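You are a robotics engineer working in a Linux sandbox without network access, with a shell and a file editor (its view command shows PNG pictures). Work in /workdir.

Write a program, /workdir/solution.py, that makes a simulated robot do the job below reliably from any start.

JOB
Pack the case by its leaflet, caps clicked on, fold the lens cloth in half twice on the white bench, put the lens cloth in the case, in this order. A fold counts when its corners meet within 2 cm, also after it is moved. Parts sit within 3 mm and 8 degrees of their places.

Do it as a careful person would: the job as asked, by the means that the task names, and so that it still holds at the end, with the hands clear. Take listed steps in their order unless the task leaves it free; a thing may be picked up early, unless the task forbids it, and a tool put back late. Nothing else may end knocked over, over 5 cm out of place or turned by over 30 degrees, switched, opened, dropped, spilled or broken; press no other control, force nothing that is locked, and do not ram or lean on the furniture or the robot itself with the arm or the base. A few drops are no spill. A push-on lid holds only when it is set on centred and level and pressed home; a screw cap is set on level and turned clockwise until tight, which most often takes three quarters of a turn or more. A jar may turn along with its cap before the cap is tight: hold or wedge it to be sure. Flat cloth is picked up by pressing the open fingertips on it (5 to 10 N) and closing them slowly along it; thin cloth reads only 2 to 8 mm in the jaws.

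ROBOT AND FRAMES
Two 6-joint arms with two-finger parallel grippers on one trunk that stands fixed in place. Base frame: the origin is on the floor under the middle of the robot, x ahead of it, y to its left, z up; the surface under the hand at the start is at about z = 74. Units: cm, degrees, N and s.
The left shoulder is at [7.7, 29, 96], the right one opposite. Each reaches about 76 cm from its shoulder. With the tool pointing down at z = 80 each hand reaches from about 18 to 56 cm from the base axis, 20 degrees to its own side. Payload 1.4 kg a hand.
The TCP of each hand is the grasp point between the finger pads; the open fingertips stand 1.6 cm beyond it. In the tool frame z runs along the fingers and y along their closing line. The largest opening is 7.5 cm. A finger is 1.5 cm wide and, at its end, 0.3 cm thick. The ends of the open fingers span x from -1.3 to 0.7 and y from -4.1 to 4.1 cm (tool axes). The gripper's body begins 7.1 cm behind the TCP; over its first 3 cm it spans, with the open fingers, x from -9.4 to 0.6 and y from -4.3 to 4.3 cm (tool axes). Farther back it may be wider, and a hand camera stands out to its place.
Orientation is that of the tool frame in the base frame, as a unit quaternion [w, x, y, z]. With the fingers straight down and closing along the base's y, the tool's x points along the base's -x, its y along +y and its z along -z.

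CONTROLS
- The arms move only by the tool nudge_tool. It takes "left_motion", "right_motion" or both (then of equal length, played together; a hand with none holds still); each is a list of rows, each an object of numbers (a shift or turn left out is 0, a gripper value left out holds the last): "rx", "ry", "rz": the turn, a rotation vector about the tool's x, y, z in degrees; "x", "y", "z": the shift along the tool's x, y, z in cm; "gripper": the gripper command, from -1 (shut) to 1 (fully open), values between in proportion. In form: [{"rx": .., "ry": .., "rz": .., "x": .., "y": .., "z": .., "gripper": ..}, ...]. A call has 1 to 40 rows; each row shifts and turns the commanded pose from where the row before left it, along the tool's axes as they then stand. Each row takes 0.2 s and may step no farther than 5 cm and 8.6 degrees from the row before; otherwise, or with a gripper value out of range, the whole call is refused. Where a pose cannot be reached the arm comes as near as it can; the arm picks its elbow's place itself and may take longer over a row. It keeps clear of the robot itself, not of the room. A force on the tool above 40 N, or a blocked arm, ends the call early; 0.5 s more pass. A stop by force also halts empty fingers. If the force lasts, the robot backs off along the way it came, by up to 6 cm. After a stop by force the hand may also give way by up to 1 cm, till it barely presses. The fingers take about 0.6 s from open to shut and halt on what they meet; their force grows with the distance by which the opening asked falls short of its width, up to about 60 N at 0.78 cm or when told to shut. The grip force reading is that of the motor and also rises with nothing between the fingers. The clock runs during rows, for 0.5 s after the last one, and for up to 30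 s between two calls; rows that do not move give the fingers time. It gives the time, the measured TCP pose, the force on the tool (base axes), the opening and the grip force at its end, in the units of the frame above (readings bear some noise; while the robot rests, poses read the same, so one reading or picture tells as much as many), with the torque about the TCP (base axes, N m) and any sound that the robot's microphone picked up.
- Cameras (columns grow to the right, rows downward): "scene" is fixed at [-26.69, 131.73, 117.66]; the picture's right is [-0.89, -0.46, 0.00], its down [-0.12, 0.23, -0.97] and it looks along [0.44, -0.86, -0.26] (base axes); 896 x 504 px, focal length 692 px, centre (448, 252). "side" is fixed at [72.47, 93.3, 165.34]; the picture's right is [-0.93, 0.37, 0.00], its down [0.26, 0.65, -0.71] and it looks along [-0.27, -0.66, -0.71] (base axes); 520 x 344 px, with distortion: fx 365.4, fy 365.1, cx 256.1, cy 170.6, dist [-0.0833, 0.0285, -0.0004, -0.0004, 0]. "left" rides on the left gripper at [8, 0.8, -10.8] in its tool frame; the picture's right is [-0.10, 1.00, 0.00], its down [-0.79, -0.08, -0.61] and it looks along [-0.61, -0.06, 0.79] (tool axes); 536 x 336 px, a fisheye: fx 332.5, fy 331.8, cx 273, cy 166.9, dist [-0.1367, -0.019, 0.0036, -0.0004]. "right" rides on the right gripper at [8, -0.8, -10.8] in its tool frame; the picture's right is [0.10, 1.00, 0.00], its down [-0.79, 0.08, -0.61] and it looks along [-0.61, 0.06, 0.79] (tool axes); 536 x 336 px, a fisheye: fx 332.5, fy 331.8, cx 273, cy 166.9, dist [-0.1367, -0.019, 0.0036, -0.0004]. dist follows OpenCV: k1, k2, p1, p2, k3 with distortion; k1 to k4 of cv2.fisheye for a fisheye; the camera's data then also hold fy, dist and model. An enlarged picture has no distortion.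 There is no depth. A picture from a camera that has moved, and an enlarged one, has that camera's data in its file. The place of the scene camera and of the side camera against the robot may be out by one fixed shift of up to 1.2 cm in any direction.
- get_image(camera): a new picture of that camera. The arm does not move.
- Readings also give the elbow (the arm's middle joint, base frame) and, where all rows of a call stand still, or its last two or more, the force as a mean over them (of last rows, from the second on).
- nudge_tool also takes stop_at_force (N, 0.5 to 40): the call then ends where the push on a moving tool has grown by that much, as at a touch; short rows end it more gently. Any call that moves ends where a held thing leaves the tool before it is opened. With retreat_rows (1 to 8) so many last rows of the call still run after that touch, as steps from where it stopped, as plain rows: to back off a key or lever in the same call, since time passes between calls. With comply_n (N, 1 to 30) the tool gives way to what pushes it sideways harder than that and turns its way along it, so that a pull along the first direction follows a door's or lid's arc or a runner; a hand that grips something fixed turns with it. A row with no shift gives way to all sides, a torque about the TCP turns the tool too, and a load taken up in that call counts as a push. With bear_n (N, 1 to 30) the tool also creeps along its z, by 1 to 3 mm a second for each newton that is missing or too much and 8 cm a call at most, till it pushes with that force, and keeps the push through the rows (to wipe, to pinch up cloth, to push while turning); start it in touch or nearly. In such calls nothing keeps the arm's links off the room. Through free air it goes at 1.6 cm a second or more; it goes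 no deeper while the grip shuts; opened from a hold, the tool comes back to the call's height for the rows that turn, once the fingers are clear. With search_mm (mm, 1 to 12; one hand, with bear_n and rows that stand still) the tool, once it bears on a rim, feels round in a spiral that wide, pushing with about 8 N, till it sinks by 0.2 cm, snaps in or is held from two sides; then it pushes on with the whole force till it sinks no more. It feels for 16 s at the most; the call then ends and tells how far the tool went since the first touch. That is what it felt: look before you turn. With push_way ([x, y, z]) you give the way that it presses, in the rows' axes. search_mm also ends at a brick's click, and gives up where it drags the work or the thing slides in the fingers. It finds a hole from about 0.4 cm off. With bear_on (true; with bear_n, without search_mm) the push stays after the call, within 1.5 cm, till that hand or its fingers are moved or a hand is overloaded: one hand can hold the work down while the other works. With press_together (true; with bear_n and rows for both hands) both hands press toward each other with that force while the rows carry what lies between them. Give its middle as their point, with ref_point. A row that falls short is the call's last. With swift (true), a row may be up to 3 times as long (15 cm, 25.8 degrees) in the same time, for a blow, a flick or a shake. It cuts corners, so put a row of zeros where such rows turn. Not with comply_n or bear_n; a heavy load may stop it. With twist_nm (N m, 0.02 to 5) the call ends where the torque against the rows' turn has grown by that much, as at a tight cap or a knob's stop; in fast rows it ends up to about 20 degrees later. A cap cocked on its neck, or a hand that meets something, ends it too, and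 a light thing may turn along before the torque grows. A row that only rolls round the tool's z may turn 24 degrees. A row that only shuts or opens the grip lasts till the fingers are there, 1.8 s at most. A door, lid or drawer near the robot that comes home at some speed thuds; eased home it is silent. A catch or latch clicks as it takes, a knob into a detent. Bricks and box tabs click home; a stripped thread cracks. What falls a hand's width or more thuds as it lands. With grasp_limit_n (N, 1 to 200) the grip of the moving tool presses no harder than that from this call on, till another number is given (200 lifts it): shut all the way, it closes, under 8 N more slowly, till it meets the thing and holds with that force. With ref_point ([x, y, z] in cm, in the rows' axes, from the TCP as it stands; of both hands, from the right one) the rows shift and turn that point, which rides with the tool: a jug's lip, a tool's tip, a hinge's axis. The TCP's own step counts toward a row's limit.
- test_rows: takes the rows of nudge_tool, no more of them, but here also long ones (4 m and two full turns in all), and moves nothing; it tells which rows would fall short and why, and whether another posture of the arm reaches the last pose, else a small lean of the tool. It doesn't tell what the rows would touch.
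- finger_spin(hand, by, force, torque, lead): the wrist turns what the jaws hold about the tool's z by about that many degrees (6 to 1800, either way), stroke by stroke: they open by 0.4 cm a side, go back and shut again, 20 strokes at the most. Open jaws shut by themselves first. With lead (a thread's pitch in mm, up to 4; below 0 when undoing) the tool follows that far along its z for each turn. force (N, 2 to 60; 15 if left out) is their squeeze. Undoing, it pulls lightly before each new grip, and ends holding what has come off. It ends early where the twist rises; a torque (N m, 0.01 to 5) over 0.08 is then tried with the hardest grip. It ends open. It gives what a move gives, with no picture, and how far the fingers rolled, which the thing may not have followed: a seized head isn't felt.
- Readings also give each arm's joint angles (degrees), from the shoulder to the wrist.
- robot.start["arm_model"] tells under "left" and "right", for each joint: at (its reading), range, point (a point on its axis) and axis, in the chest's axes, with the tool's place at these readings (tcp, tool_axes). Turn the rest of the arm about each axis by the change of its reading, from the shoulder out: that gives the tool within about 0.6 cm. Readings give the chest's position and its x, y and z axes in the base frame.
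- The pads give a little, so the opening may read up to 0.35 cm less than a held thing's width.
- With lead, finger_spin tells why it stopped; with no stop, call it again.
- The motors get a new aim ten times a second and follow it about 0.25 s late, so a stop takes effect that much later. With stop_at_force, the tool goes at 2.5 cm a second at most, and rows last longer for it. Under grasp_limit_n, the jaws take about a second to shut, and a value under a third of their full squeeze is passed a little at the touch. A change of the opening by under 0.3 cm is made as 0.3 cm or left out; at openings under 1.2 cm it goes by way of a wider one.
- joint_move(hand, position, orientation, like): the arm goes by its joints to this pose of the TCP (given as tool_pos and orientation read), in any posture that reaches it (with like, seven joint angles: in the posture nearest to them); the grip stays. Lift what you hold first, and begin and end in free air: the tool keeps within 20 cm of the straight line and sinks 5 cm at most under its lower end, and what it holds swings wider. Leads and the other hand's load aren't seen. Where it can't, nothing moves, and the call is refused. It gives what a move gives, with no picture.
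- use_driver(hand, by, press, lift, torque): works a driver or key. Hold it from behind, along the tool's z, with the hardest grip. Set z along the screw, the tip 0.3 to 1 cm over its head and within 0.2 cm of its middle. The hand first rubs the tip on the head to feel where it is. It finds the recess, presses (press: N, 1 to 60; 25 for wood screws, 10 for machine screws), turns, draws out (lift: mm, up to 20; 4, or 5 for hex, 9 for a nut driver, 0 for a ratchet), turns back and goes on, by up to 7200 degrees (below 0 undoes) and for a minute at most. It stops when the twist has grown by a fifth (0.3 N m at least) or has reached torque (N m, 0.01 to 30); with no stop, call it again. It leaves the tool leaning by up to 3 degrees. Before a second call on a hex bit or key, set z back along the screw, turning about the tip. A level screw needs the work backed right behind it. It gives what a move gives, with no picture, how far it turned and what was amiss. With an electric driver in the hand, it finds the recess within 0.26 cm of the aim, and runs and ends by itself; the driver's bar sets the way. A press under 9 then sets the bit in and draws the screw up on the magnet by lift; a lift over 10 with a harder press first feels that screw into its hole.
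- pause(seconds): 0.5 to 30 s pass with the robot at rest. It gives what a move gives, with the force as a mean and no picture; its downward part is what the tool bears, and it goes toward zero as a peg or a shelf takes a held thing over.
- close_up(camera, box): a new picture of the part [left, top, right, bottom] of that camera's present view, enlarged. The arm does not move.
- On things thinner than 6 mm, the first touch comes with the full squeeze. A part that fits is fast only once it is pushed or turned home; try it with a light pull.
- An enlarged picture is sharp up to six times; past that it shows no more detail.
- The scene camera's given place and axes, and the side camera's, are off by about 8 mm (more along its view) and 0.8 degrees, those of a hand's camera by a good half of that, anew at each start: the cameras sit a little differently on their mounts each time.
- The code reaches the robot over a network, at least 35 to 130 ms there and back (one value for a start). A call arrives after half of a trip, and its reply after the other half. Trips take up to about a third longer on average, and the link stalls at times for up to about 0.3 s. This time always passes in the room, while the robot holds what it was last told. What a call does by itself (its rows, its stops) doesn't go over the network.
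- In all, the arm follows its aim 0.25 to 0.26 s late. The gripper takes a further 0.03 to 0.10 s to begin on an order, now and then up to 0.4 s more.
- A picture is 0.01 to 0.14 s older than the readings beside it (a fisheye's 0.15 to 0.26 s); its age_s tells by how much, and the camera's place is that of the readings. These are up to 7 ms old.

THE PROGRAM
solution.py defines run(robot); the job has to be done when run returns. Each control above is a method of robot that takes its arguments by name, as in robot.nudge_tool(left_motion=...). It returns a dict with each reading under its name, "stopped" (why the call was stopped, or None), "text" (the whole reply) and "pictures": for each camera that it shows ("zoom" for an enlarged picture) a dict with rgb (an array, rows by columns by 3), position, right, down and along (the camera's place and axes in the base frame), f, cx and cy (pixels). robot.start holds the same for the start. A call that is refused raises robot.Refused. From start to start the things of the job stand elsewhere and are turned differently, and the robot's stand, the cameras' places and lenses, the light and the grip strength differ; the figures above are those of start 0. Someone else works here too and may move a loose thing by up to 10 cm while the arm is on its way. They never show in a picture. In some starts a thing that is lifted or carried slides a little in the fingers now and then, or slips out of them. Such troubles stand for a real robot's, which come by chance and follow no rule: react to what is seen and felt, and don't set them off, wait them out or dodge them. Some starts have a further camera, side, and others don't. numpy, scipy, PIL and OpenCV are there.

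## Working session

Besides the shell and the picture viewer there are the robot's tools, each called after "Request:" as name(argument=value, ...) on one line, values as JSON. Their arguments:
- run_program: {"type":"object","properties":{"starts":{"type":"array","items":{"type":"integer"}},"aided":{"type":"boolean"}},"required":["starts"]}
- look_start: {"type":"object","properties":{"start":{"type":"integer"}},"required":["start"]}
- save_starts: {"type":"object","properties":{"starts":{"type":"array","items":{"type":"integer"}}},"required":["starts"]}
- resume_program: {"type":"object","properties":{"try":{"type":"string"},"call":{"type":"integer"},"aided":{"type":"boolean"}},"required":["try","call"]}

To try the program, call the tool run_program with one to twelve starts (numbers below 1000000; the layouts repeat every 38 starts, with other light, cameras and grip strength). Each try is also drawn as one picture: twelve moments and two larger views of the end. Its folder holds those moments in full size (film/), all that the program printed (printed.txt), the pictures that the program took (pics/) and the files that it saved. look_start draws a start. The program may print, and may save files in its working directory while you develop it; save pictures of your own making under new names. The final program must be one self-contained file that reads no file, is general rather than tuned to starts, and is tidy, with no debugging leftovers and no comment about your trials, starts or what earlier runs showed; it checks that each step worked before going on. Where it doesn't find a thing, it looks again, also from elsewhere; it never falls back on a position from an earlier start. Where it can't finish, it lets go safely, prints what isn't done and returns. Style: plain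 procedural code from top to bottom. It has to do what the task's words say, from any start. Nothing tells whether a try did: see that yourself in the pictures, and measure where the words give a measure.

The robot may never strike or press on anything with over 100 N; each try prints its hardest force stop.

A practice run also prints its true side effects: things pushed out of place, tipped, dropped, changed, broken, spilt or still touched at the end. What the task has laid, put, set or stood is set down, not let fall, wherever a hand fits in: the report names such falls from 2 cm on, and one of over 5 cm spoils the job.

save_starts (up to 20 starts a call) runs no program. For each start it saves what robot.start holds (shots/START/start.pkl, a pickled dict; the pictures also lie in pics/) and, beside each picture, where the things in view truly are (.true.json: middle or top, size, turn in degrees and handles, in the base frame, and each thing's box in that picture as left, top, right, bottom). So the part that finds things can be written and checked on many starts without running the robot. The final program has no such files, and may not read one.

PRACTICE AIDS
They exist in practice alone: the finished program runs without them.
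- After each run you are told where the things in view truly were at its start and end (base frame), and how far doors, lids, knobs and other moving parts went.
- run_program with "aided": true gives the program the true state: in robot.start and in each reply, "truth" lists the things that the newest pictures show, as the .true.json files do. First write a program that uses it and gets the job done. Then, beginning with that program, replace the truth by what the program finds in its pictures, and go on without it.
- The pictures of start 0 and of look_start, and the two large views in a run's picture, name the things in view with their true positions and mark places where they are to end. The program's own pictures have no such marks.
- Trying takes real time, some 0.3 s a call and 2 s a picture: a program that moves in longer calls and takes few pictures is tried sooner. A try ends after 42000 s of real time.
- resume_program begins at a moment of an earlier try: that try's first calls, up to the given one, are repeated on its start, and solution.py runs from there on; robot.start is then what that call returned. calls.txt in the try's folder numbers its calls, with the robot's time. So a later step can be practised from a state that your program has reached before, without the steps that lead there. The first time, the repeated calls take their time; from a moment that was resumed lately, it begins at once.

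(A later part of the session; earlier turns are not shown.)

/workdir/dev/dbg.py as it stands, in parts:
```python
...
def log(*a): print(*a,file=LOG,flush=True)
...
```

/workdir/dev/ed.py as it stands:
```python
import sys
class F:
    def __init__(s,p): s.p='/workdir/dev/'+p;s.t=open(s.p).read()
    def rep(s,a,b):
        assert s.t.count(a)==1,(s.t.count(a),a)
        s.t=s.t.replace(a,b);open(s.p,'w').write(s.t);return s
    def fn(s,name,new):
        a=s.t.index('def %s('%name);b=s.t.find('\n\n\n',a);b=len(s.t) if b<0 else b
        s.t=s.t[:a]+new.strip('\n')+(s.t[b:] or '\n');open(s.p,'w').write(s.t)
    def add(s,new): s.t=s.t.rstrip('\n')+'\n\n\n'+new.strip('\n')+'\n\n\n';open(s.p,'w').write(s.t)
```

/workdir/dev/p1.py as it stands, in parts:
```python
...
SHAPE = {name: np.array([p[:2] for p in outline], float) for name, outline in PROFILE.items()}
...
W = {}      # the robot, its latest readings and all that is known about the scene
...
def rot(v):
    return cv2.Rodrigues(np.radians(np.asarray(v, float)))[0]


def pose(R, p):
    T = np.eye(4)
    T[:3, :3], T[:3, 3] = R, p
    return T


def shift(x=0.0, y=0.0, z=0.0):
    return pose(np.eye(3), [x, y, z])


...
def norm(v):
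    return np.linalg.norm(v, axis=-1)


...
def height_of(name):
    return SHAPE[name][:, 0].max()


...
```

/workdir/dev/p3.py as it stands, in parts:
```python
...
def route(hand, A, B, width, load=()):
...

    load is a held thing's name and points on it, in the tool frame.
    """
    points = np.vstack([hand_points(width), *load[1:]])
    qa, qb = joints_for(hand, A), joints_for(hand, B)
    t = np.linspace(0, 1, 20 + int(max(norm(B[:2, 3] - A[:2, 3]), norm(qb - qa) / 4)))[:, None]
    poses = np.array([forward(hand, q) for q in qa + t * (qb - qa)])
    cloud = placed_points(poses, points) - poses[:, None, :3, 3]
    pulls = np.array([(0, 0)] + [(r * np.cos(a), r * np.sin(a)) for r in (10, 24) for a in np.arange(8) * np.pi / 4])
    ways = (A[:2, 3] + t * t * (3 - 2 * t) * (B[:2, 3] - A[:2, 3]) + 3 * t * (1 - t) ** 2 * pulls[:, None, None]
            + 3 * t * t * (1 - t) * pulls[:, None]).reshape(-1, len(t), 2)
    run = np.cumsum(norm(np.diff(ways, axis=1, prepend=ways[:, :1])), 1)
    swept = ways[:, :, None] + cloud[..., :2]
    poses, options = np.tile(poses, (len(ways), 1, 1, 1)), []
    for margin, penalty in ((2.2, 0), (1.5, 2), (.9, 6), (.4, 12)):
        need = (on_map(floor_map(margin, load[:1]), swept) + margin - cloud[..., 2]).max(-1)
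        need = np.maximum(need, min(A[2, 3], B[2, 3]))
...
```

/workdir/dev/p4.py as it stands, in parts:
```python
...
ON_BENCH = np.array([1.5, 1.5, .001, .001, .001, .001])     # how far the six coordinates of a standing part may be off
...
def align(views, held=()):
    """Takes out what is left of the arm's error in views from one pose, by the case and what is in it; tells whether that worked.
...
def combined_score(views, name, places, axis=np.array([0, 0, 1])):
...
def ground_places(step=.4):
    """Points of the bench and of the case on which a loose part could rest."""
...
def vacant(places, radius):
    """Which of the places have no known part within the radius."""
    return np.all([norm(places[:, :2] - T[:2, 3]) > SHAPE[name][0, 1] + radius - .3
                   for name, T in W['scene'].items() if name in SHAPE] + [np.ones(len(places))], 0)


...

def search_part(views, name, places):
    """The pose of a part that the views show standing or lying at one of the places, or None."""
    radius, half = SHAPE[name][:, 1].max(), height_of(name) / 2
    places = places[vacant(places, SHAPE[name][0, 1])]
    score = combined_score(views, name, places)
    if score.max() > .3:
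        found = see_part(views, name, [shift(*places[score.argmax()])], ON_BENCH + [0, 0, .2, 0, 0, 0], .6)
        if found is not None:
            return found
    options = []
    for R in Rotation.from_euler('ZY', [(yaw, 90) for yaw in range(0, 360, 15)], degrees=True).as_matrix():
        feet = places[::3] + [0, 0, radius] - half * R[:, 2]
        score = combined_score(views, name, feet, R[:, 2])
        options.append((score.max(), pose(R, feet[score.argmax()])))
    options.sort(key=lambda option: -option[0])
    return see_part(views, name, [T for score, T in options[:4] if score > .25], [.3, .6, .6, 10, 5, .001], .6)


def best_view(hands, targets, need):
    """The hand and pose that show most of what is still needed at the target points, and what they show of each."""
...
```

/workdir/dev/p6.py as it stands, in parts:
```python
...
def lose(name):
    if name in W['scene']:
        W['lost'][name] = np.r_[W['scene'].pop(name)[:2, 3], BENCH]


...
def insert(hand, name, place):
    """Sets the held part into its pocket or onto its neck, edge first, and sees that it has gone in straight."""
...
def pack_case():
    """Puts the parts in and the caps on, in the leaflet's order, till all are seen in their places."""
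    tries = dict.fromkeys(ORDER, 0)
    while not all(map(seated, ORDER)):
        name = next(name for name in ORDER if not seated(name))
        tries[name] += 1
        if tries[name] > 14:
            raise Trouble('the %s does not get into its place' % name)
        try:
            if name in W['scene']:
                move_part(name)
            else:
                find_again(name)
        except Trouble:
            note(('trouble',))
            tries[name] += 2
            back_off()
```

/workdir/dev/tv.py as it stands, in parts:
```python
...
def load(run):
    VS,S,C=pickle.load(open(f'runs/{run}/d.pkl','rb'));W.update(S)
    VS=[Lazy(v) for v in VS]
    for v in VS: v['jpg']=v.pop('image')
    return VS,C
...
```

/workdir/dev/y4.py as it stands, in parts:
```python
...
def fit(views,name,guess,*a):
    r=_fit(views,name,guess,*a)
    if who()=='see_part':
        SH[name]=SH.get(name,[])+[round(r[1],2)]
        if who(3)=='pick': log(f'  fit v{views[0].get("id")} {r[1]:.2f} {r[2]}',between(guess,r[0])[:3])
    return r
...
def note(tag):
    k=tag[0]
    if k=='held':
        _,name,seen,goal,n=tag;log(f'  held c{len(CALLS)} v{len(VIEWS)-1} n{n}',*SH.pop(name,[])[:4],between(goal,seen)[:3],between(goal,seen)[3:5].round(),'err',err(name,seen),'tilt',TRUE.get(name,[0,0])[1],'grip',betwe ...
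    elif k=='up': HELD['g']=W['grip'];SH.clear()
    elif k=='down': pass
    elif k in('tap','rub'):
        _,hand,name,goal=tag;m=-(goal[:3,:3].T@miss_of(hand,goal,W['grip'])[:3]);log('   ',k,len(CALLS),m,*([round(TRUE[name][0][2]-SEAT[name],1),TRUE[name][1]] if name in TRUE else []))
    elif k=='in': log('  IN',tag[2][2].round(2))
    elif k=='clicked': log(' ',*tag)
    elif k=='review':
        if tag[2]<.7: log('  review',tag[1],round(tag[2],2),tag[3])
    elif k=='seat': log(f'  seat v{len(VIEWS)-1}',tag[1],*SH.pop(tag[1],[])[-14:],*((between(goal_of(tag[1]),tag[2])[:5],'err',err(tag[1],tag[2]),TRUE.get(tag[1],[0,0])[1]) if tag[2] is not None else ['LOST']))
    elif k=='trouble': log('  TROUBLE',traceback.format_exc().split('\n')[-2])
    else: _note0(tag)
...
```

Request:
run_program(starts=[500,501,502,503,504,505,513,520], aided=true)

```text
start 500: the program ran to its end; ended at 1086 s after 785 calls; force stops 0; side effects: none; picture: runs/083_start500/film.png
truly, at the start (base frame, cm): polish tin middle [41.8, -21.6, 75.6], turned -82.0 degrees; eye loupe middle [39.5, 15.6, 75.8], turned -176.0 degrees; lens brush middle [47.9, -7.6, 77.8], turned -89.0 degrees; dust blower middle [49.9, -42.2, 78.6], turned 51.0 degrees; swab tube middle [46.8, -27.7, 77.5], turned -31.0 degrees; lens cleaner middle [49.0, 2.8, 78.1], turned 37.0 degrees; cleaner cap middle [42.3, 2.3, 75.3], turned 174.0 degrees; swab cap middle [39.9, -7.7, 74.7], turned -107.0 degrees; polish cap middle [47.0, -13.1, 74.6], turned -7.0 degrees; lens cloth middle [54.9, 25.3, 74.0], its own corners [[39.0, 38.5, 74.1], [41.6, 10.4, 74.1], [69.9, 12.6, 74.1], [67.3, 40.6, 74.1]], 100% lying open; white bench top [69.0, 3.5, 74.0], turned -90.0 degrees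; case top [63.0, -20.9, 74.5], turned -90.0 degrees; blue case middle [63.0, -14.5, 75.2], turned -90.0 degrees
truly, at the end (base frame, cm): polish tin middle [56.8, -1.8, 76.1], turned -44.0 degrees; eye loupe middle [56.8, -8.1, 76.3], turned 174.0 degrees; lens brush middle [63.1, -2.0, 78.3], turned -101.0 degrees; dust blower middle [63.0, -8.1, 79.1], turned 91.0 degrees; swab tube middle [69.3, -1.9, 77.9], turned -11.0 degrees; lens cleaner middle [69.3, -8.1, 78.6], turned 17.0 degrees; cleaner cap middle [69.3, -8.1, 82.0], turned 160.0 degrees; swab cap middle [69.3, -1.9, 81.2], turned -137.0 degrees; polish cap middle [56.8, -1.8, 77.5], turned 12.0 degrees; lens cloth middle [64.3, -20.1, 75.1], its own corners [[56.4, -24.8, 74.7], [56.9, -25.1, 75.5], [57.1, -25.5, 75.8], [56.7, -26.6, 74.7]], 27% lying open; white bench top [69.0, 3.5, 74.0], turned -90.0 degrees; case top [63.0, -20.9, 74.5], turned -90.0 degrees
PACK OK
fold 1 gap -0.3 -0.4 shear -0.4 -0.5 rel2 1.6/1.3 left 1.8/1.5 left 1.8/1.8

start 501: the program ran to its end; ended at 850 s after 630 calls; force stops 0; side effects: none; picture: runs/083_start501/film.png
truly, at the start (base frame, cm): polish tin middle [43.4, -37.6, 75.6], turned 42.0 degrees; eye loupe middle [34.4, -46.5, 75.8], turned 152.0 degrees; lens brush middle [44.0, -51.9, 77.8], turned -9.0 degrees; dust blower middle [35.2, -36.9, 78.6], turned -162.0 degrees; swab tube middle [35.6, -5.1, 77.5], turned -11.0 degrees; lens cleaner middle [41.9, -13.5, 78.1], turned -81.0 degrees; cleaner cap middle [32.6, -11.4, 75.3], turned 15.0 degrees; swab cap middle [36.3, -22.3, 74.7], turned -86.0 degrees; polish cap middle [42.9, -28.5, 74.6], turned -90.0 degrees; lens cloth middle [51.3, 12.5, 74.0],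 its own corners [[39.1, 29.1, 74.1], [34.8, 1.3, 74.1], [62.7, -3.5, 74.1], [67.0, 24.3, 74.1]], 100% lying open; white bench top [64.0, -11.5, 74.0], turned -90.0 degrees; case top [58.0, -35.9, 74.5], turned -90.0 degrees; blue case middle [58.0, -29.5, 75.2], turned -90.0 degrees
truly, at the end (base frame, cm): polish tin middle [51.9, -16.9, 76.1], turned 103.0 degrees; eye loupe middle [51.9, -23.0, 76.3], turned -139.0 degrees; lens brush middle [58.0, -17.0, 78.3], turned 29.0 degrees; dust blower middle [58.0, -23.1, 79.1], turned -142.0 degrees; swab tube middle [64.2, -16.9, 77.9], turned -42.0 degrees; lens cleaner middle [64.2, -23.1, 78.6], turned -101.0 degrees; cleaner cap middle [64.2, -23.1, 82.0], turned -15.0 degrees; swab cap middle [64.2, -16.9, 81.2], turned -125.0 degrees; polish cap middle [51.9, -16.9, 77.5], turned -91.0 degrees; lens cloth middle [58.3, -35.4, 75.3], its own corners [[51.1, -41.2, 74.6], [50.2, -41.1, 75.7], [51.8, -41.9, 75.6], [51.2, -39.6, 74.6]], 25% lying open; white bench top [64.0, -11.5, 74.0], turned -90.0 degrees; case top [58.0, -35.9, 74.5], turned -90.0 degrees; spot lens middle [42.5, 71.5, 74.5], turned -90.0 degrees; lamp hood middle [52.5, 68.0, 76.8], turned -90.0 degrees
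PACK OK
fold 1 gap 0.6 -0.5 shear -0.7 -0.5 rel2 2.9/2.8 left 3.1/3.0 left 2.6/2.4

start 502: the program ran to its end; ended at 963 s after 663 calls; force stops 0; side effects: none; picture: runs/083_start502/film.png
truly, at the start (base frame, cm): polish tin middle [41.2, -10.8, 75.6], turned -3.0 degrees; eye loupe middle [34.8, -17.7, 75.8], turned 104.0 degrees; lens brush middle [42.3, -1.6, 77.8], turned 65.0 degrees; dust blower middle [47.3, -39.2, 78.6], turned 63.0 degrees; swab tube middle [33.3, -25.2, 77.5], turned -130.0 degrees; lens cleaner middle [42.4, -24.7, 78.1], turned -38.0 degrees; cleaner cap middle [41.7, 9.1, 75.3], turned -91.0 degrees; swab cap middle [32.6, 3.0, 74.7], turned 162.0 degrees; polish cap middle [43.9, -18.2, 74.6], turned 85.0 degrees; lens cloth middle [54.9, 33.3, 74.0], its own corners [[37.9, 45.0, 74.1], [43.0, 17.3, 74.1], [71.0, 22.0, 74.1], [65.9, 49.7, 74.1]], 100% lying open; white bench top [64.0, 8.5, 74.0], turned -90.0 degrees; case top [58.0, -15.9, 74.5], turned -90.0 degrees; blue case middle [58.0, -9.5, 75.2], turned -90.0 degrees
truly, at the end (base frame, cm): polish tin middle [51.8, 3.2, 76.1], turned 15.0 degrees; eye loupe middle [51.8, -3.0, 76.3], turned 134.0 degrees; lens brush middle [58.0, 3.2, 78.3], turned 75.0 degrees; dust blower middle [58.0, -3.0, 79.1], turned 102.0 degrees; swab tube middle [64.3, 3.1, 77.9], turned -79.0 degrees; lens cleaner middle [64.3, -3.1, 78.6], turned -22.0 degrees; cleaner cap middle [64.3, -3.1, 82.0], turned -119.0 degrees; swab cap middle [64.3, 3.1, 81.2], turned -147.0 degrees; polish cap middle [51.8, 3.2, 77.5], turned 114.0 degrees; lens cloth middle [59.6, -15.2, 75.1], its own corners [[54.3, -22.5, 74.6], [53.5, -22.9, 74.8], [54.0,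 -23.1, 75.8], [54.7, -22.3, 74.6]], 26% lying open; white bench top [64.0, 8.5, 74.0], turned -90.0 degrees; case top [58.0, -15.9, 74.5], turned -90.0 degrees
PACK OK
fold 1 gap -0.1 0.2 shear -0.8 -0.8 rel2 1.6/1.6 left 1.6/1.5 left 1.6/1.3

start 503: the program ran to its end; ended at 281 s after 141 calls; force stops 0; side effects: none; picture: runs/083_start503/film.png
truly, at the start (base frame, cm): polish tin middle [53.3, -41.5, 75.6], turned -95.0 degrees; eye loupe middle [44.3, -42.1, 75.8], turned -132.0 degrees; lens brush middle [38.7, -37.8, 77.8], turned -90.0 degrees; dust blower middle [41.2, -32.2, 78.6], turned -104.0 degrees; swab tube middle [43.7, -1.0, 77.5], turned 175.0 degrees; lens cleaner middle [43.8, -10.0, 78.1], turned -67.0 degrees; cleaner cap middle [37.1, -3.0, 75.3], turned 165.0 degrees; swab cap middle [37.5, -13.6, 74.7], turned -15.0 degrees; polish cap middle [40.8, -20.0, 74.6], turned -3.0 degrees; lens cloth middle [46.6, 22.4, 74.0], its own corners [[30.4, 35.2, 74.1], [33.7, 7.2, 74.1], [61.9, 10.1, 74.1], [58.6, 38.0, 74.1]], 100% lying open; white bench top [64.0, -1.5, 74.0], turned -90.0 degrees; case top [58.0, -25.9, 74.5], turned -90.0 degrees; blue case middle [58.0, -19.5, 75.2], turned -90.0 degrees
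truly, at the end (base frame, cm): polish tin middle [49.9, -40.2, 75.6], turned -68.0 degrees; eye loupe middle [51.8, -13.1, 76.3], turned -72.0 degrees; lens brush middle [38.7, -37.8, 77.8], turned -90.0 degrees; dust blower middle [41.2, -32.2, 78.6], turned -104.0 degrees; swab tube middle [43.7, -1.0, 77.5], turned 175.0 degrees; lens cleaner middle [43.8, -10.0, 78.1], turned -67.0 degrees; cleaner cap middle [37.1, -3.0, 75.3], turned 165.0 degrees; swab cap middle [37.5, -13.6, 74.7], turned -15.0 degrees; polish cap middle [40.8, -20.0, 74.6], turned -3.0 degrees; lens cloth middle [46.6, 22.4, 74.0], its own corners [[30.4, 35.2, 74.1], [33.7, 7.2, 74.1], [61.9, 10.1, 74.1], [58.6, 38.0, 74.1]], 100% lying open; white bench top [64.0, -1.5, 74.0], turned -90.0 degrees; case top [58.0, -25.9, 74.5], turned -90.0 degrees; leaflet middle [82.8, -5.5, 87.3], turned -79.0 degrees; blue case middle [58.0, -19.5, 75.2], turned -90.0 degrees
Not done: packing the case, folding the cloth, putting the cloth in the case, as the tin does not get into its place.
PACK [('tin', [-1.9, -33.3], -0.5, 0), ('blower', [-16.8, -19.1], -0.5, 0), ('brush', [-19.3, -30.9], -0.5, 0), ('cleaner', [-20.4, 3.1], -0.5, 0), ('swab tube', [-20.5, 5.9], -0.4, 0), ('tin cap', [-11.0, -13.1], -2.9, 0), ('swab cap', [-26.7, -6.7], -6.5, 0), ('cleaner cap', [-27.1, 10.1], -6.7, 0)]

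start 504: the program ran to its end; ended at 1261 s after 941 calls; force stops 0; side effects: none; picture: runs/083_start504/film.png
truly, at the start (base frame, cm): polish tin middle [55.2, -37.2, 75.6], turned -91.0 degrees; eye loupe middle [40.8, -20.8, 75.8], turned 139.0 degrees; lens brush middle [49.8, 3.7, 77.8], turned -177.0 degrees; dust blower middle [47.3, -28.2, 78.6], turned -171.0 degrees; swab tube middle [41.3, -34.6, 77.5], turned 176.0 degrees; lens cleaner middle [48.4, -9.7, 78.1], turned 58.0 degrees; cleaner cap middle [38.2, 10.6, 75.3], turned -22.0 degrees; swab cap middle [43.0, -0.1, 74.7], turned 6.0 degrees; polish cap middle [41.1, -10.1, 74.6], turned 26.0 degrees; lens cloth middle [61.3, 31.5, 74.0], its own corners [[45.8, 45.1, 74.1], [47.6, 17.1, 74.1], [75.9, 18.3, 74.4], [74.2, 46.4, 74.1]], 100% lying open; white bench top [69.0, 8.5, 74.0], turned -90.0 degrees; case top [63.0, -15.9, 74.5], turned -90.0 degrees; blue case middle [63.0, -9.5, 75.2], turned -90.0 degrees
truly, at the end (base frame, cm): polish tin middle [56.7, 3.1, 76.1], turned -90.0 degrees; eye loupe middle [56.6, -3.1, 76.3], turned 158.0 degrees; lens brush middle [62.8, 3.1, 78.3], turned -178.0 degrees; dust blower middle [62.8, -3.1, 79.1], turned -131.0 degrees; swab tube middle [68.9, 3.2, 77.9], turned -123.0 degrees; lens cleaner middle [69.0, -3.1, 78.6], turned 57.0 degrees; cleaner cap middle [69.0, -3.1, 82.0], turned -52.0 degrees; swab cap middle [68.9, 3.2, 81.2], turned 26.0 degrees; polish cap middle [56.7, 3.1, 77.5], turned 46.0 degrees; lens cloth middle [63.9, -15.1, 75.3], its own corners [[57.7, -22.3, 74.7], [57.6, -21.8, 75.5], [58.2, -22.2, 75.4], [58.3, -22.1, 74.6]], 22% lying open; white bench top [69.0, 8.5, 74.0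], turned -90.0 degrees; case top [62.9, -15.8, 74.5], turned -90.0 degrees
PACK OK
fold 1 gap 0.3 -0.1 shear -0.5 -0.6 rel2 1.0/0.7 left 1.4/0.9 left 1.2/0.8

start 505: the program ran to its end; ended at 855 s after 605 calls; force stops 0; side effects: none; picture: runs/083_start505/film.png
truly, at the start (base frame, cm): polish tin middle [38.0, -22.0, 75.6], turned -149.0 degrees; eye loupe middle [39.4, -46.8, 75.8], turned -65.0 degrees; lens brush middle [28.4, -19.5, 77.8], turned 173.0 degrees; dust blower middle [30.0, -39.6, 78.6], turned -156.0 degrees; swab tube middle [38.0, -32.6, 77.5], turned -173.0 degrees; lens cleaner middle [34.3, -14.1, 78.1], turned 105.0 degrees; cleaner cap middle [33.0, -5.1, 75.3], turned 153.0 degrees; swab cap middle [38.8, -6.1, 74.7], turned -56.0 degrees; polish cap middle [29.2, -28.3, 74.6], turned 79.0 degrees; lens cloth middle [51.2, 20.4, 74.0], its own corners [[39.4, 37.4, 74.1], [34.4, 9.7, 74.1], [62.2, 4.1, 74.1], [67.2, 31.8, 74.1]], 100% lying open; white bench top [59.0, -6.5, 74.0], turned -90.0 degrees; case top [53.0, -30.9, 74.5], turned -90.0 degrees; blue case middle [53.0, -24.5, 75.2], turned -90.0 degrees
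truly, at the end (base frame, cm): polish tin middle [46.9, -11.8, 76.1], turned -119.0 degrees; eye loupe middle [46.9, -18.1, 76.3], turned -15.0 degrees; lens brush middle [53.1, -11.9, 78.3], turned 131.0 degrees; dust blower middle [53.0, -18.1, 79.1], turned -118.0 degrees; swab tube middle [59.3, -11.9, 77.9], turned -161.0 degrees; lens cleaner middle [59.2, -18.1, 78.6], turned 87.0 degrees; cleaner cap middle [59.2, -18.1, 82.0], turned 122.0 degrees; swab cap middle [59.3, -11.9, 81.2], turned -58.0 degrees; polish cap middle [46.9, -11.8, 77.5], turned 38.0 degrees; lens cloth middle [53.0, -29.9, 75.3], its own corners [[46.3, -36.6, 74.6], [44.9, -35.1, 75.8], [46.5, -36.1, 76.0], [46.7, -35.2, 74.6]], 25% lying open; white bench top [59.0, -6.5, 74.0], turned -90.0 degrees; case top [53.0, -30.9, 74.5], turned -90.0 degrees; lamp hood middle [47.5, 73.0, 76.8], turned -90.0 degrees; spot lens middle [37.5, 76.5, 74.5], turned -90.0 degrees
PACK OK
fold 1 gap 0.7 -1.0 shear -0.2 -0.1 rel2 2.1/1.7 left 2.3/2.0 left 2.4/2.1

start 513: the program ran to its end; ended at 815 s after 601 calls; force stops 0; side effects: none; picture: runs/083_start513/film.png
truly, at the start (base frame, cm): polish tin middle [31.9, -27.5, 75.6], turned 58.0 degrees; eye loupe middle [31.9, -35.8, 75.8], turned -111.0 degrees; lens brush middle [31.7, -1.7, 77.8], turned -168.0 degrees; dust blower middle [31.6, -43.4, 78.6], turned 43.0 degrees; swab tube middle [40.3, 0.8, 77.5], turned -103.0 degrees; lens cleaner middle [34.6, -11.9, 78.1], turned 15.0 degrees; cleaner cap middle [22.6, 9.1, 75.3], turned 179.0 degrees; swab cap middle [24.7, -2.9, 74.7], turned -143.0 degrees; polish cap middle [26.4, -17.6, 74.6], turned 80.0 degrees; lens cloth middle [42.9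, 20.7, 74.0], its own corners [[26.6, 33.3, 74.1], [30.2, 5.4, 74.1], [58.3, 8.5, 74.1], [54.8, 36.4, 74.1]], 100% lying open; white bench top [54.0, -1.5, 74.0], turned -90.0 degrees; case top [48.0, -25.9, 74.5], turned -90.0 degrees; blue case middle [48.0, -19.5, 75.2], turned -90.0 degrees; leaflet middle [72.8, -18.9, 87.3], turned -83.0 degrees
truly, at the end (base frame, cm): polish tin middle [41.8, -6.8, 76.1], turned 68.0 degrees; eye loupe middle [41.8, -13.0, 76.3], turned -52.0 degrees; lens brush middle [48.1, -6.9, 78.3], turned 172.0 degrees; dust blower middle [48.0, -13.1, 79.1], turned 93.0 degrees; swab tube middle [54.3, -6.9, 77.9], turned -135.0 degrees; lens cleaner middle [54.2, -13.1, 78.6], turned 5.0 degrees; cleaner cap middle [54.2, -13.1, 82.0], turned 108.0 degrees; swab cap middle [54.3, -6.9, 81.2], turned 167.0 degrees; polish cap middle [41.8, -6.8, 77.5], turned 29.0 degrees; lens cloth middle [48.5, -24.3, 75.1], its own corners [[43.5, -31.5, 74.6], [39.7, -29.9, 76.0], [40.8, -30.5, 75.9], [42.8, -28.6, 74.6]], 29% lying open; white bench top [54.0, -1.5, 74.0], turned -90.0 degrees; case top [48.0, -25.9, 74.5], turned -90.0 degrees; lamp hood middle [42.5, 78.0, 76.8], turned -90.0 degrees; spot lens middle [32.5, 81.5, 74.5], turned -90.0 degrees
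PACK OK
fold 1 gap 0.4 -0.3 shear -0.1 -0.1 rel2 5.0/4.8 left 4.7/4.5 left 4.4/4.1

start 520: the program ran to its end; ended at 777 s after 573 calls; force stops 0; side effects: none; picture: runs/083_start520/film.png
truly, at the start (base frame, cm): polish tin middle [24.5, -43.8, 75.6], turned -166.0 degrees; eye loupe middle [31.7, -46.7, 75.8], turned -68.0 degrees; lens brush middle [36.9, -8.7, 77.8], turned 71.0 degrees; dust blower middle [27.4, -25.4, 78.6], turned -96.0 degrees; swab tube middle [21.1, -27.7, 77.5], turned 174.0 degrees; lens cleaner middle [30.7, -11.7, 78.1], turned -71.0 degrees; cleaner cap middle [26.6, -4.8, 75.3], turned -125.0 degrees; swab cap middle [34.0, -21.5, 74.7], turned 68.0 degrees; polish cap middle [30.3, -33.4, 74.6], turned 87.0 degrees; lens cloth middle [45.2, 15.0, 74.0], its own corners [[28.1, 26.5, 74.1], [33.5, -1.1, 74.1], [61.4, 3.9, 74.1], [56.0, 31.5, 74.1]], 100% lying open; white bench top [54.0, -11.5, 74.0], turned -90.0 degrees; case top [48.0, -35.9, 74.5], turned -90.0 degrees; blue case middle [48.0, -29.5, 75.2], turned -90.0 degrees
truly, at the end (base frame, cm): polish tin middle [41.8, -16.8, 76.1], turned -75.0 degrees; eye loupe middle [41.9, -23.1, 76.3], turned -29.0 degrees; lens brush middle [48.1, -16.9, 78.3], turned 50.0 degrees; dust blower middle [48.0, -23.0, 79.1], turned -90.0 degrees; swab tube middle [54.2, -16.9, 77.9], turned -36.0 degrees; lens cleaner middle [54.3, -23.1, 78.6], turned -101.0 degrees; cleaner cap middle [54.3, -23.1, 82.0], turned 175.0 degrees; swab cap middle [54.2, -16.9, 81.2], turned 67.0 degrees; polish cap middle [41.8, -16.8, 77.5], turned 147.0 degrees; lens cloth middle [49.0, -35.8, 75.2], its own corners [[42.2, -42.7, 74.6], [41.5, -41.7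, 75.6], [42.3, -41.8, 75.5], [43.3, -42.3, 74.6]], 25% lying open; white bench top [54.0, -11.5, 74.0], turned -90.0 degrees; case top [48.0, -35.9, 74.5], turned -90.0 degrees; lamp hood middle [42.5, 68.0, 76.8], turned -90.0 degrees; spot lens middle [32.5, 71.5, 74.5], turned -90.0 degrees; lamp hood middle [52.5, 68.0, 76.8], turned -90.0 degrees; blue case middle [48.0, -29.5, 75.2], turned -90.0 degrees
PACK OK
fold 1 gap 0.7 -0.2 shear -0.4 -0.3 rel2 1.7/1.4 left 1.9/1.6 left 2.1/1.9 PACK OK
```

```bash
cd /workdir/runs; for s in 500 501 502 503 504 505 513 520; do echo $s $(grep -E "^STAGE (PACKED|FLAT|STRIP|PACKET)|^END" 083_start$s/log.txt | awk '{if($1=="END") print "END",$2,$4; else print $2,$4,$6}') taps $(grep -c " tap " 083_start$s/log.txt) rubs $(grep -c " rub " 083_start$s/log.txt) plans $(grep -c PLAN 083_start$s/log.txt); grep -hE "TROUBLE|MOVED" 083_start$s/log.txt | sort | uniq -c | ../dev/sq 130; done; grep -A25 "PLAN tin" 083_start503/log.txt | head -30 | ../dev/sq
```

```text
500 PACKED 619 1010 FLAT 637 1063 STRIP 674 1285 PACKET 721 1481 END 768 1723 taps 13 rubs 8 plans 10
 1 MOVED 273 cleaner cap [42.3 2.3 75.3] [46.1 -6. 75.3] 0 send follow
 1 TROUBLE <run_path>.Trouble: the cleaner cap was not taken
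501 PACKED 464 770 FLAT 471 789 STRIP 502 919 PACKET 565 1188 END 613 1474 taps 10 rubs 3 plans 9
502 PACKED 483 831 FLAT 503 890 STRIP 536 1036 PACKET 602 1324 END 646 1540 taps 9 rubs 1 plans 10
 1 MOVED 314 tin cap [43.9 -18.2 74.6] [43.8 -12.4 74.6] 0 send follow
 1 MOVED 315 tin cap [43.8 -12.4 74.6] [43.8 -10.1 74.6] 0 send settle
 1 TROUBLE <run_path>.Trouble: the tin cap was not taken
503 END 137 347 taps 1 rubs 0 plans 4
 1 MOVED 75 tin [53.3 -41.5 75.6] [50.7 -49.2 75.6] 0 send follow
 3 TROUBLE <run_path>.Trouble: no hand can bring the tin to its place
 1 TROUBLE <run_path>.Trouble: the right hand met something on its way
 1 TROUBLE <run_path>.Trouble: the tin does not get into its place
 2 TROUBLE <run_path>.Trouble: the tin was not taken
504 PACKED 748 1298 FLAT 772 1364 STRIP 806 1501 PACKET 874 1706 END 924 1935 taps 16 rubs 13 plans 10
505 PACKED 435 745 FLAT 442 768 STRIP 474 908 PACKET 540 1169 END 588 1476 taps 9 rubs 0 plans 9
513 PACKED 451 735 FLAT 458 759 STRIP 491 900 PACKET 536 1061 END 584 1388 taps 9 rubs 2 plans 9
520 PACKED 417 706 FLAT 424 726 STRIP 460 884 PACKET 506 1055 END 556 1394 taps 9 rubs 1 plans 9
74 116.7 PLAN tin right pitch 20.0 z 3.3 [-10. 20.] [49. 20.] 
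 MOVED 75 tin [53.3 -41.5 75.6] [50.7 -49.2 75.6] 0 send follow
 fit v35 .07 550 [-.28 .5 -.01]
 fit v35 .08 551 [-.66 .53 .1]
 TROUBLE <run_path>.Trouble: the tin was not taken
100 193.7 PLAN tin right pitch 35.0 z 3.2 [-20. 35.] [49. 35.] 
 fit v46 .88 593 [.02 . .04]
 fit v48 .99 578 [-.02 .24 .01]
 ! 110 stopped in row 9 (right hand): the held thing left the tool; the commanded pose is now the measured one stopped in row 9 (right hand): the held
 TROUBLE <run_path>.Trouble: the right hand met something on its way
118 219.8 PLAN tin right pitch 54.0 z 3.0 [-92. -42.] [-51. 54.] 
 fit v52 .32 530 [-.08 .3 -.27]
 fit v52 .33 532 [-1.17 -.41 .07]
 TROUBLE <run_path>.Trouble: the tin was not taken
 TROUBLE <run_path>.Trouble: no hand can bring the tin to its place
 TROUBLE <run_path>.Trouble: no hand can bring the tin to its place
 TROUBLE <run_path>.Trouble: no hand can bring the tin to its place
 TROUBLE <run_path>.Trouble: the tin does not get into its place
END 137 277.7 347
PACK [('tin', [-1.9, -33.3], -.5, 0), ('blower', [-16.8, -19.1], -.5, 0), ('brush', [-19.3, -30.9], -.5, 0), ('cleaner', [-20.4, 3.1], -.5, 0), ('swab
end u [-31.5 -28.2 . -3.3] v [25.1 -2.9 . 27.9] z [.1 .1 .1 .1] max 40.3 w 7.5 7.45 [-10. 13. 16.3] 137
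```

```bash
cd /workdir/dev; cat vw.py | head -30; python3 - <<'EOF'
import pickle,numpy as np
np.set_printoptions(precision=1,suppress=True)
V,S,C=pickle.load(open('/workdir/runs/083_start503/d.pkl','rb'))
for v in V[49:]: print(v['id'],v['hand'],v['n'],v['scene'].get('tin',np.zeros((4,4)))[:3,2:].T.ravel())
print(S['scene'].get('tin'),S['lost'])
for c in C[105:125]:
    if c: print(c['true'].get('tin'),c['right_width'],c.get('by'))
EOF
```

```text
"""python3 vw.py H run:id,id,... ... -> v/a.png (views side by side, rows of 4)"""
from tv import *
def bgr(v): return np.ascontiguousarray((v['image'][...,::-1]*190).clip(0,255).astype(np.uint8))
def overlay(v,name,T,im=None,col=(0,0,255)):
    im=bgr(v) if im is None else im
    e=model_edges(name,apply(inv(T),v['camera'][:3,3]));px=project(v,apply(T,e[:,:3]))
    for u,w in px[in_picture(v,px)]: cv2.circle(im,(int(u),int(w)),1 if im.shape[0]>400 else 0,col,-1)
    return im
def sheet(ims,H=300,width=1500,path='v/a.png'):
    ims=[cv2.resize(i,(int(i.shape[1]*H/i.shape[0]),H),interpolation=cv2.INTER_AREA) for i in ims];rows=[[]]
    for i in ims:
        if sum(j.shape[1] for j in rows[-1])+i.shape[1]>width: rows.append([])
        rows[-1].append(i)
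    rows=[np.hstack(r) for r in rows];w=max(r.shape[1] for r in rows)
    cv2.imwrite(path,np.vstack([np.pad(r,((0,0),(0,w-r.shape[1]),(0,0))) for r in rows]))
if __name__=='__main__':
    ims=[]
    for a in sys.argv[2:]:
        run,ids=a.split(':');VS,C=load(run)
        for i in eval('['+ids+']'):
            im=bgr(VS[i]);cv2.putText(im,f"{i} n{VS[i]['n']}",(4,30),0,im.shape[0]/500,(0,0,255),2);ims.append(im)
    sheet(ims,int(sys.argv[1]))
49 right 105 [ -0.    0.    1.   50.  -49.6  74. ]
50 right 115 [0. 0. 0. 0. 0. 0.]
51 right 117 [0. 0. 0. 0. 0. 0.]
52 right 119 [ -0.   -1.   -0.1  51.5 -36.1  76.1]
53 right 120 [ -0.   -1.   -0.1  51.5 -36.1  76.1]
54 right 125 [0. 0. 0. 0. 0. 0.]
55 right 127 [0. 0. 0. 0. 0. 0.]
56 right 129 [0. 0. 0. 0. 0. 0.]
57 right 131 [0. 0. 0. 0. 0. 0.]
58 right 133 [0. 0. 0. 0. 0. 0.]
59 left 136 [0. 0. 0. 0. 0. 0.]
[[ 0.2  0.6  0.8 71.4]
 [-0.1  0.8 -0.6  9.7]
 [-1.   0.   0.2 76.4]
 [ 0.   0.   0.   1. ]] {'tin': array([ 51.5, -36.1,  74. ])}
(array([ 50.7, -49.2,  75.6]), 0) 6.56 follow glide
(array([ 50.7, -49.2,  75.6]), 0) 4.42 set_fingers pick
(array([ 50.3, -48.9,  76.9]), 1) 4.42 follow glide
(array([ 49.9, -40.2,  75.6]), 0) 0.0 None
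(array([ 49.9, -40.2,  75.6]), 0) 0.0 follow travel
(array([ 49.9, -40.2,  75.6]), 0) 0.0 press let_go
(array([ 49.9, -40.2,  75.6]), 0) 6.56 set_fingers let_go
(array([ 49.9, -40.2,  75.6]), 0) 6.56 follow glide
(array([ 49.9, -40.2,  75.6]), 0) 7.46 follow travel
(array([ 49.9, -40.2,  75.6]), 0) 7.46 follow travel
(array([ 49.9, -40.2,  75.6]), 0) 6.56 follow travel
(array([ 49.9, -40.2,  75.6]), 0) 6.56 press let_go
(array([ 49.9, -40.2,  75.6]), 0) 6.56 set_fingers let_go
(array([ 49.9, -40.2,  75.6]), 0) 6.55 follow glide
(array([ 49.9, -40.2,  75.6]), 0) 7.45 follow travel
```

```bash
cd /workdir/dev; cat tv.py; python3 vw.py 250 083_start503:50,51,54; ls /workdir/v/a.png /workdir/dev/v/a.png 2>/dev/null
```

```text
"""rectified views: python3 dev/tv.py run cx,cy half n0:n1 [z]"""
import sys,os,pickle;os.chdir('/workdir')
exec(''.join(open(f'dev/p{i}.py').read() for i in range(1,9)))
note=lambda *a:None
np.set_printoptions(precision=2,suppress=True,linewidth=200)
class Lazy(dict):
    def __missing__(s,k):
        if k!='image': raise KeyError(k)
        s[k]=cv2.imdecode(s['jpg'],1).astype(np.float32)/np.float32(s['white']);return s[k]
def load(run):
    VS,S,C=pickle.load(open(f'runs/{run}/d.pkl','rb'));W.update(S)
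    VS=[Lazy(v) for v in VS]
    for v in VS: v['jpg']=v.pop('image')
    return VS,C
def rect_view(v,c,half,z=74.2,s=10):
    xs=c[0]+np.arange(half[0],-half[0],-1/s);ys=c[1]+np.arange(half[1],-half[1],-1/s);P=grid_points(xs,ys,z);px=project(v,P)
    im=(sample(v['image'],px)*in_picture(v,px)[:,None]).reshape(len(xs),len(ys),3);im=np.ascontiguousarray((im[...,::-1]*200).clip(0,255).astype(np.uint8))
    def at(p): return (int((c[1]+half[1]-p[1])*s),int((c[0]+half[0]-p[0])*s))
    for k in range(-40,80,5):
        cv2.line(im,at((k,c[1]+half[1])),at((k,c[1]+half[1]-.6)),(0,0,255));cv2.line(im,at((c[0]+half[0],k)),at((c[0]+half[0]-.6,k)),(0,0,255))
    cv2.drawMarker(im,at((v['tool']@TIP)[:2,3]),(255,0,0),0,10);cv2.putText(im,f"{v['hand']} {v['n']}",(4,22),0,.45,(0,0,255))
    return im
if __name__=='__main__':
    ims=[]
    for a in sys.argv[1:]:
        run,c,ns=a.split(':');VS,C=load(run);c=np.array(eval(c));n0,n1=eval(ns)
        for v in VS:
            if n0<=v['n']<=n1 and v['dist'] is not None: ims.append(rect_view(v,c,(18,12)));print(v['n'],v['hand'],v['camera'][:3,3],(v['tool']@TIP)[:3,3])
    cv2.imwrite('v/a.png',np.hstack(ims))
/workdir/v/a.png
```

View /workdir/v/a.png

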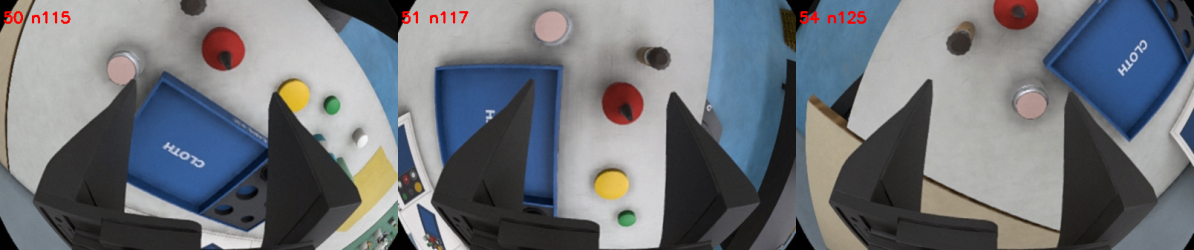

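```bash
cd /workdir/dev; cat > t90.py <<'EOF'
from vw import *
VS,C=load('083_start503');W['scene'].pop('tin');W['clicked']=set()
P=ground_places();P=P[norm(P-[50,-40,74])<12]
for ids in ([50,51],[54,55],[54,55,56],[50],[51],[54]):
    vs=[VS[i] for i in ids]
    al=[align([v]) for v in vs]
    s=combined_score(vs,'tin',P);k=s.argmax();r=fit(vs,'tin',shift(*P[k]),ON_BENCH+[0,0,.2,0,0,0],(.8,.5,.3,.15,.1));r2=fit(vs,'tin',shift(49.9,-40.2,74),ON_BENCH+[0,0,.2,0,0,0],(.8,.5,.3,.15,.1))
    print(ids,al,s.max().round(2),P[k],r[0][:3,3],round(r[1],2),r[2],r2[0][:3,3],round(r2[1],2))
print(W['scene']['case'][:3,3])
EOF
python3 t90.py
```

```text
[50, 51] [np.True_, np.True_] 0.68 [ 49.56 -40.45  74.  ] [ 49.54 -40.67  73.69] 0.52 451 [ 49.54 -40.67  73.69] 0.52
[54, 55] [np.True_, np.True_] 0.62 [ 49.15 -40.85  74.  ] [ 49.49 -40.57  73.73] 0.55 491 [ 49.49 -40.57  73.73] 0.55
[54, 55, 56] [np.True_, np.True_, np.True_] 0.63 [ 49.16 -40.45  74.  ] [ 49.51 -40.57  73.67] 0.54 700 [ 49.51 -40.57  73.67] 0.54
[50] [np.True_] 0.57 [ 49.96 -40.46  74.  ] [ 49.73 -40.49  73.89] 0.42 197 [ 49.73 -40.5   73.88] 0.41
[51] [np.True_] 0.73 [ 49.56 -40.45  74.  ] [ 49.55 -40.68  73.62] 0.52 248 [ 49.55 -40.68  73.62] 0.52
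[54] [np.True_] 0.6 [ 48.76 -40.44  74.  ] [ 49.4 -40.5  73.8] 0.6 256 [ 49.4  -40.5   73.79] 0.6
[ 57.91 -19.99  74.  ]
```

```bash
cd /workdir/dev; python3 - <<'EOF'
import sys; sys.path.insert(0,'/workdir/dev')
from ed import F
f=F('p4.py')
f.fn('search_part','''
def search_part(views, name, places):
    """The pose of a part that the views show standing, upside down or lying at one of the places, or None."""
    radius, height = SHAPE[name][:, 1].max(), height_of(name)
    places, options = places[vacant(places, SHAPE[name][0, 1])], []
    for yaw, tilt in [(0, 0), (0, 180)] + [(yaw, 90) for yaw in range(0, 360, 15)]:
        R = rot([0, 0, yaw]) @ rot([0, tilt, 0])
        feet = places[::3] + [0, 0, radius] - height / 2 * R[:, 2] if tilt == 90 else places + [0, 0, height * tilt / 180]
        score = combined_score(views, name, feet, R[:, 2])
        spread = [.3, .6, .6, 10, 5, .001] if tilt == 90 else ON_BENCH + [0, 0, .2, 0, 0, 0]
        options.append((score.max() + .15 * (tilt == 0), pose(R, feet[score.argmax()]), spread))
    best, found = 1.05, None
    for score, guess, spread in sorted(options, key=lambda option: -option[0])[:4]:
        T, share, count, _ = fit(views, name, guess, spread, (.8, .5, .3, .15, .1))
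        note(('search', name, score, share, count, T))
        if score > .35 and share > .35 and count > 60 and score + share > best:
            best, found = score + share, T
    return found
''')
f=F('p6.py')
f.rep('''            tries[name] += 2
''','''            tries[name] += 2
            lose(name)
''')
f=F('y4.py');f.rep("    elif k=='in':","    elif k=='search':\n        if tag[2]>.3: log('  search',tag[1],round(tag[2],2),round(tag[3],2),tag[4],tag[5][:3,2:].T.ravel().round(1))\n    elif k=='in':")
EOF
cat > t90.py <<'EOF'
from vw import *
import tv
tv.note=lambda t:print('  ',round(t[2],2),round(t[3],2),t[4],t[5][:3,2:].T.ravel().round(1)) if t[2]>.25 else 0
VS,C=load('083_start503');W['scene'].pop('tin');W['clicked']=set()
for ids in ([50,51],[57,58,59]):
    vs=[VS[i] for i in ids];[align([v]) for v in vs];print(ids,search_part(vs,'tin',ground_places()) is not None)
EOF
python3 t90.py
```

```text
   0.83 0.52 451 [ -0.    0.    1.   49.5 -40.7  73.7]
   0.74 0.28 358 [ -0.   -0.   -1.   49.7 -40.7  77.4]
   0.59 0.42 170 [ -0.1   1.   -0.   52.8 -39.   76.3]
   0.58 0.64 213 [ -0.   -1.   -0.1  52.7 -36.1  76. ]
[50, 51] True
   0.85 0.53 448 [  0.    0.    1.   49.4 -40.5  74. ]
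   0.68 0.29 358 [ -0.   0.  -1.  49. -40.  77.]
   0.61 0.66 68 [ 0.8 -0.6  0.2 71.4  9.7 76.4]
   0.6 0.52 83 [ 0.7 -0.7 -0.  71.  10.4 76.4]
[57, 58, 59] True
```

```bash
cd /workdir/dev; python3 - <<'EOF'
import sys; sys.path.insert(0,'/workdir/dev')
from ed import F
f=F('p4.py')
f.rep("standing, upside down or lying","standing or lying")
f.rep("[(0, 0), (0, 180)] + ","[(0, 0)] + ")
f.rep("R[:, 2] if tilt == 90 else places + [0, 0, height * tilt / 180]","R[:, 2] if tilt else places")
f.rep("if tilt == 90 else ON_BENCH","if tilt else ON_BENCH")
f.rep("score.max() + .15 * (tilt == 0)","score.max() - .3 * (tilt > 0)")
f.rep("best, found = 1.05, None","best, found = .95, None")
f.rep("if score > .35 and share","if score > .15 and share")
EOF
cd ../runs; for s in 501 505 513 520; do echo $s; grep -A40 "STAGE STRIP" 083_start$s/log.txt | grep -E "^(strip|shut2|flat2|laid2|rel2|nipped2|borne2)" | ../dev/sq 140; done
```

```text
501
strip u [28.8 .5 . 28.1] v [.1 -.5 . -.6] z [.2 .2 .1 .1] max 28.8 w 7.49 7.49 [15.1 -2.4 16.] 502
shut2 u [28.4 3. 3.2 27.9] v [.1 -.3 -.4 -.6] z [.2 1.6 .2 .1] max 25.4 w .75 .23 [3.4 -1.2 -.2] 519
flat2 u [27.7 . .2 27.4] v [-.2 . . -1.] z [.2 .1 .1 .1] max 27.7 w 2.86 2.89 [. -1.2 .4] 520
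flat2 u [27.7 . .2 27.4] v [-.2 . . -1.] z [.2 .1 .1 .1] max 27.7 w 2.86 2.89 [-1.1 -1.1 5.] 521
shut2 u [26.7 2.8 2.8 27.2] v [.9 -.4 -.5 -1.] z [.1 .7 .2 .1] max 24.4 w .26 .73 [2.8 -1.6 -.1] 538
laid2 u [13.8 10.6 10.7 14.2] v [3.4 3.1 3.1 1.6] z [.1 1.7 1.2 .1] max 4.3 w .26 .31 [10.7 2.1 .7] 549
borne2 u [14. 15.1 13.8 14.4] v [3.7 4.4 4.5 1.8] z [. .5 .3 .] max 2.8 w 3.38 3.35 [11.5 2.1 -.2] 556
nipped2 u [13.6 14.4 13.2 14.] v [3.7 4.4 4.4 1.8] z [. .7 .4 .] max 2.7 w 1.98 3.35 [11.4 2.1 -.2] 557
rel2 u [14. 14.6 13.6 14.5] v [3.7 4.5 4.5 1.8] z [.1 1. .9 .1] max 2.9 w 3.43 3.35 [11.6 2.1 6.8] 560
505
strip u [28.2 .1 . 28.1] v [-.1 -1. . -.9] z [.2 .2 .1 .1] max 28.2 w 7.48 7.5 [14.4 -3.3 16.2] 474
shut2 u [28.1 3. 3.1 28.] v [-.4 -.9 -.2 -1.] z [.2 1.2 .1 .1] max 25.1 w .88 .35 [4.1 -.4 -.5] 494
flat2 u [27.3 -.4 -.1 27.2] v [-1. -.7 -. -1.6] z [.2 .5 .1 .1] max 27.7 w 2.98 3.02 [.8 -.5 .4] 495
flat2 u [27.3 -.4 -.1 27.2] v [-1. -.8 -. -1.6] z [.2 .4 .1 .1] max 27.7 w 2.98 3.01 [-.4 -.5 4.9] 496
shut2 u [26.7 2.8 2.8 27.] v [-.5 -1.2 -.6 -1.8] z [.2 .4 .2 .1] max 24.3 w .25 .56 [3.4 -.8 -.5] 513
laid2 u [14.6 11.3 11.2 14.4] v [1.6 .2 .9 .3] z [.1 1.7 1.4 .1] max 3.9 w .25 .54 [11.9 .6 .8] 524
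borne2 u [14.5 16.1 14.7 14.5] v [1.8 1.3 1.9 .6] z [. .9 1.1 .] max 2.1 w 3.38 3.35 [12.5 .4 -.4] 531
nipped2 u [14.1 15.6 13.6 14.1] v [1.8 1.4 2. .6] z [.1 1. 1.1 .] max 2.1 w 1.9 3.35 [12.5 .4 -.4] 532
rel2 u [14.5 16.1 14.7 14.5] v [1.9 1.3 2. .6] z [.1 1.2 1.3 .1] max 2.1 w 3.43 3.35 [12.6 .4 6.8] 535
513
strip u [28.3 .1 . 28.2] v [.1 -.3 . -.3] z [.2 .2 .1 .1] max 28.3 w 7.49 7.46 [14.6 -6. 16.4] 491
shut2 u [25.6 3.5 3.4 27.7] v [2.6 -.6 -.4 -.3] z [.1 1. .1 .1] max 24.3 w .21 .45 [2.9 -1.2 .] 509
laid2 u [13.9 12.2 12.2 15.3] v [3.8 2.8 3. .9] z [.1 2.2 1.3 .1] max 4.2 w .21 .45 [11.7 2.1 1.] 520
borne2 u [14. 18.4 16.9 15.3] v [3.9 3.6 4. .9] z [. 1.4 1.1 .1] max 4.7 w 3.33 3.39 [12.1 2.4 -.1] 527
nipped2 u [13.5 17.5 16.2 15.2] v [3.8 3.9 4.3 1.] z [.1 1.4 1.4 .1] max 4.2 w 1.99 3.39 [12.1 2.3 -.1] 528
rel2 u [13.2 18. 17. 14.9] v [3.9 3.8 4.1 1.1] z [.1 1.4 1.5 .1] max 5.0 w 3.43 3.39 [12.2 2.2 7.] 531
520
strip u [28.4 .3 . 28.1] v [.3 -.2 . -.5] z [.2 .2 .1 .1] max 28.4 w 7.5 7.49 [11. -10.8 16.6] 460
shut2 u [28.3 3.2 3.3 28.] v [-. -.2 -.1 -.6] z [.2 .3 . .1] max 25.1 w .25 .27 [2.9 -1. .] 479
laid2 u [16. 13. 13.1 15.3] v [1.1 .3 .3 .5] z [.2 1.2 1. .1] max 3.3 w .25 .27 [12.6 -.8 .8] 490
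borne2 u [16.3 17.2 16.9 15.5] v [1.2 .4 .4 .5] z [.1 . .2 .] max 1.7 w 3.37 3.39 [13.1 -.5 -.] 497
nipped2 u [15.8 16.6 15.4 15.2] v [1.1 .4 .5 .5] z [.1 .8 .6 .] max 1.7 w 1.9 3.39 [13.2 -.6 -.] 498
rel2 u [16.2 16.8 16.4 15.4] v [1.3 .7 .5 .5] z [.1 1.1 .9 .1] max 1.7 w 3.44 3.39 [13.3 -.8 7.] 501
```

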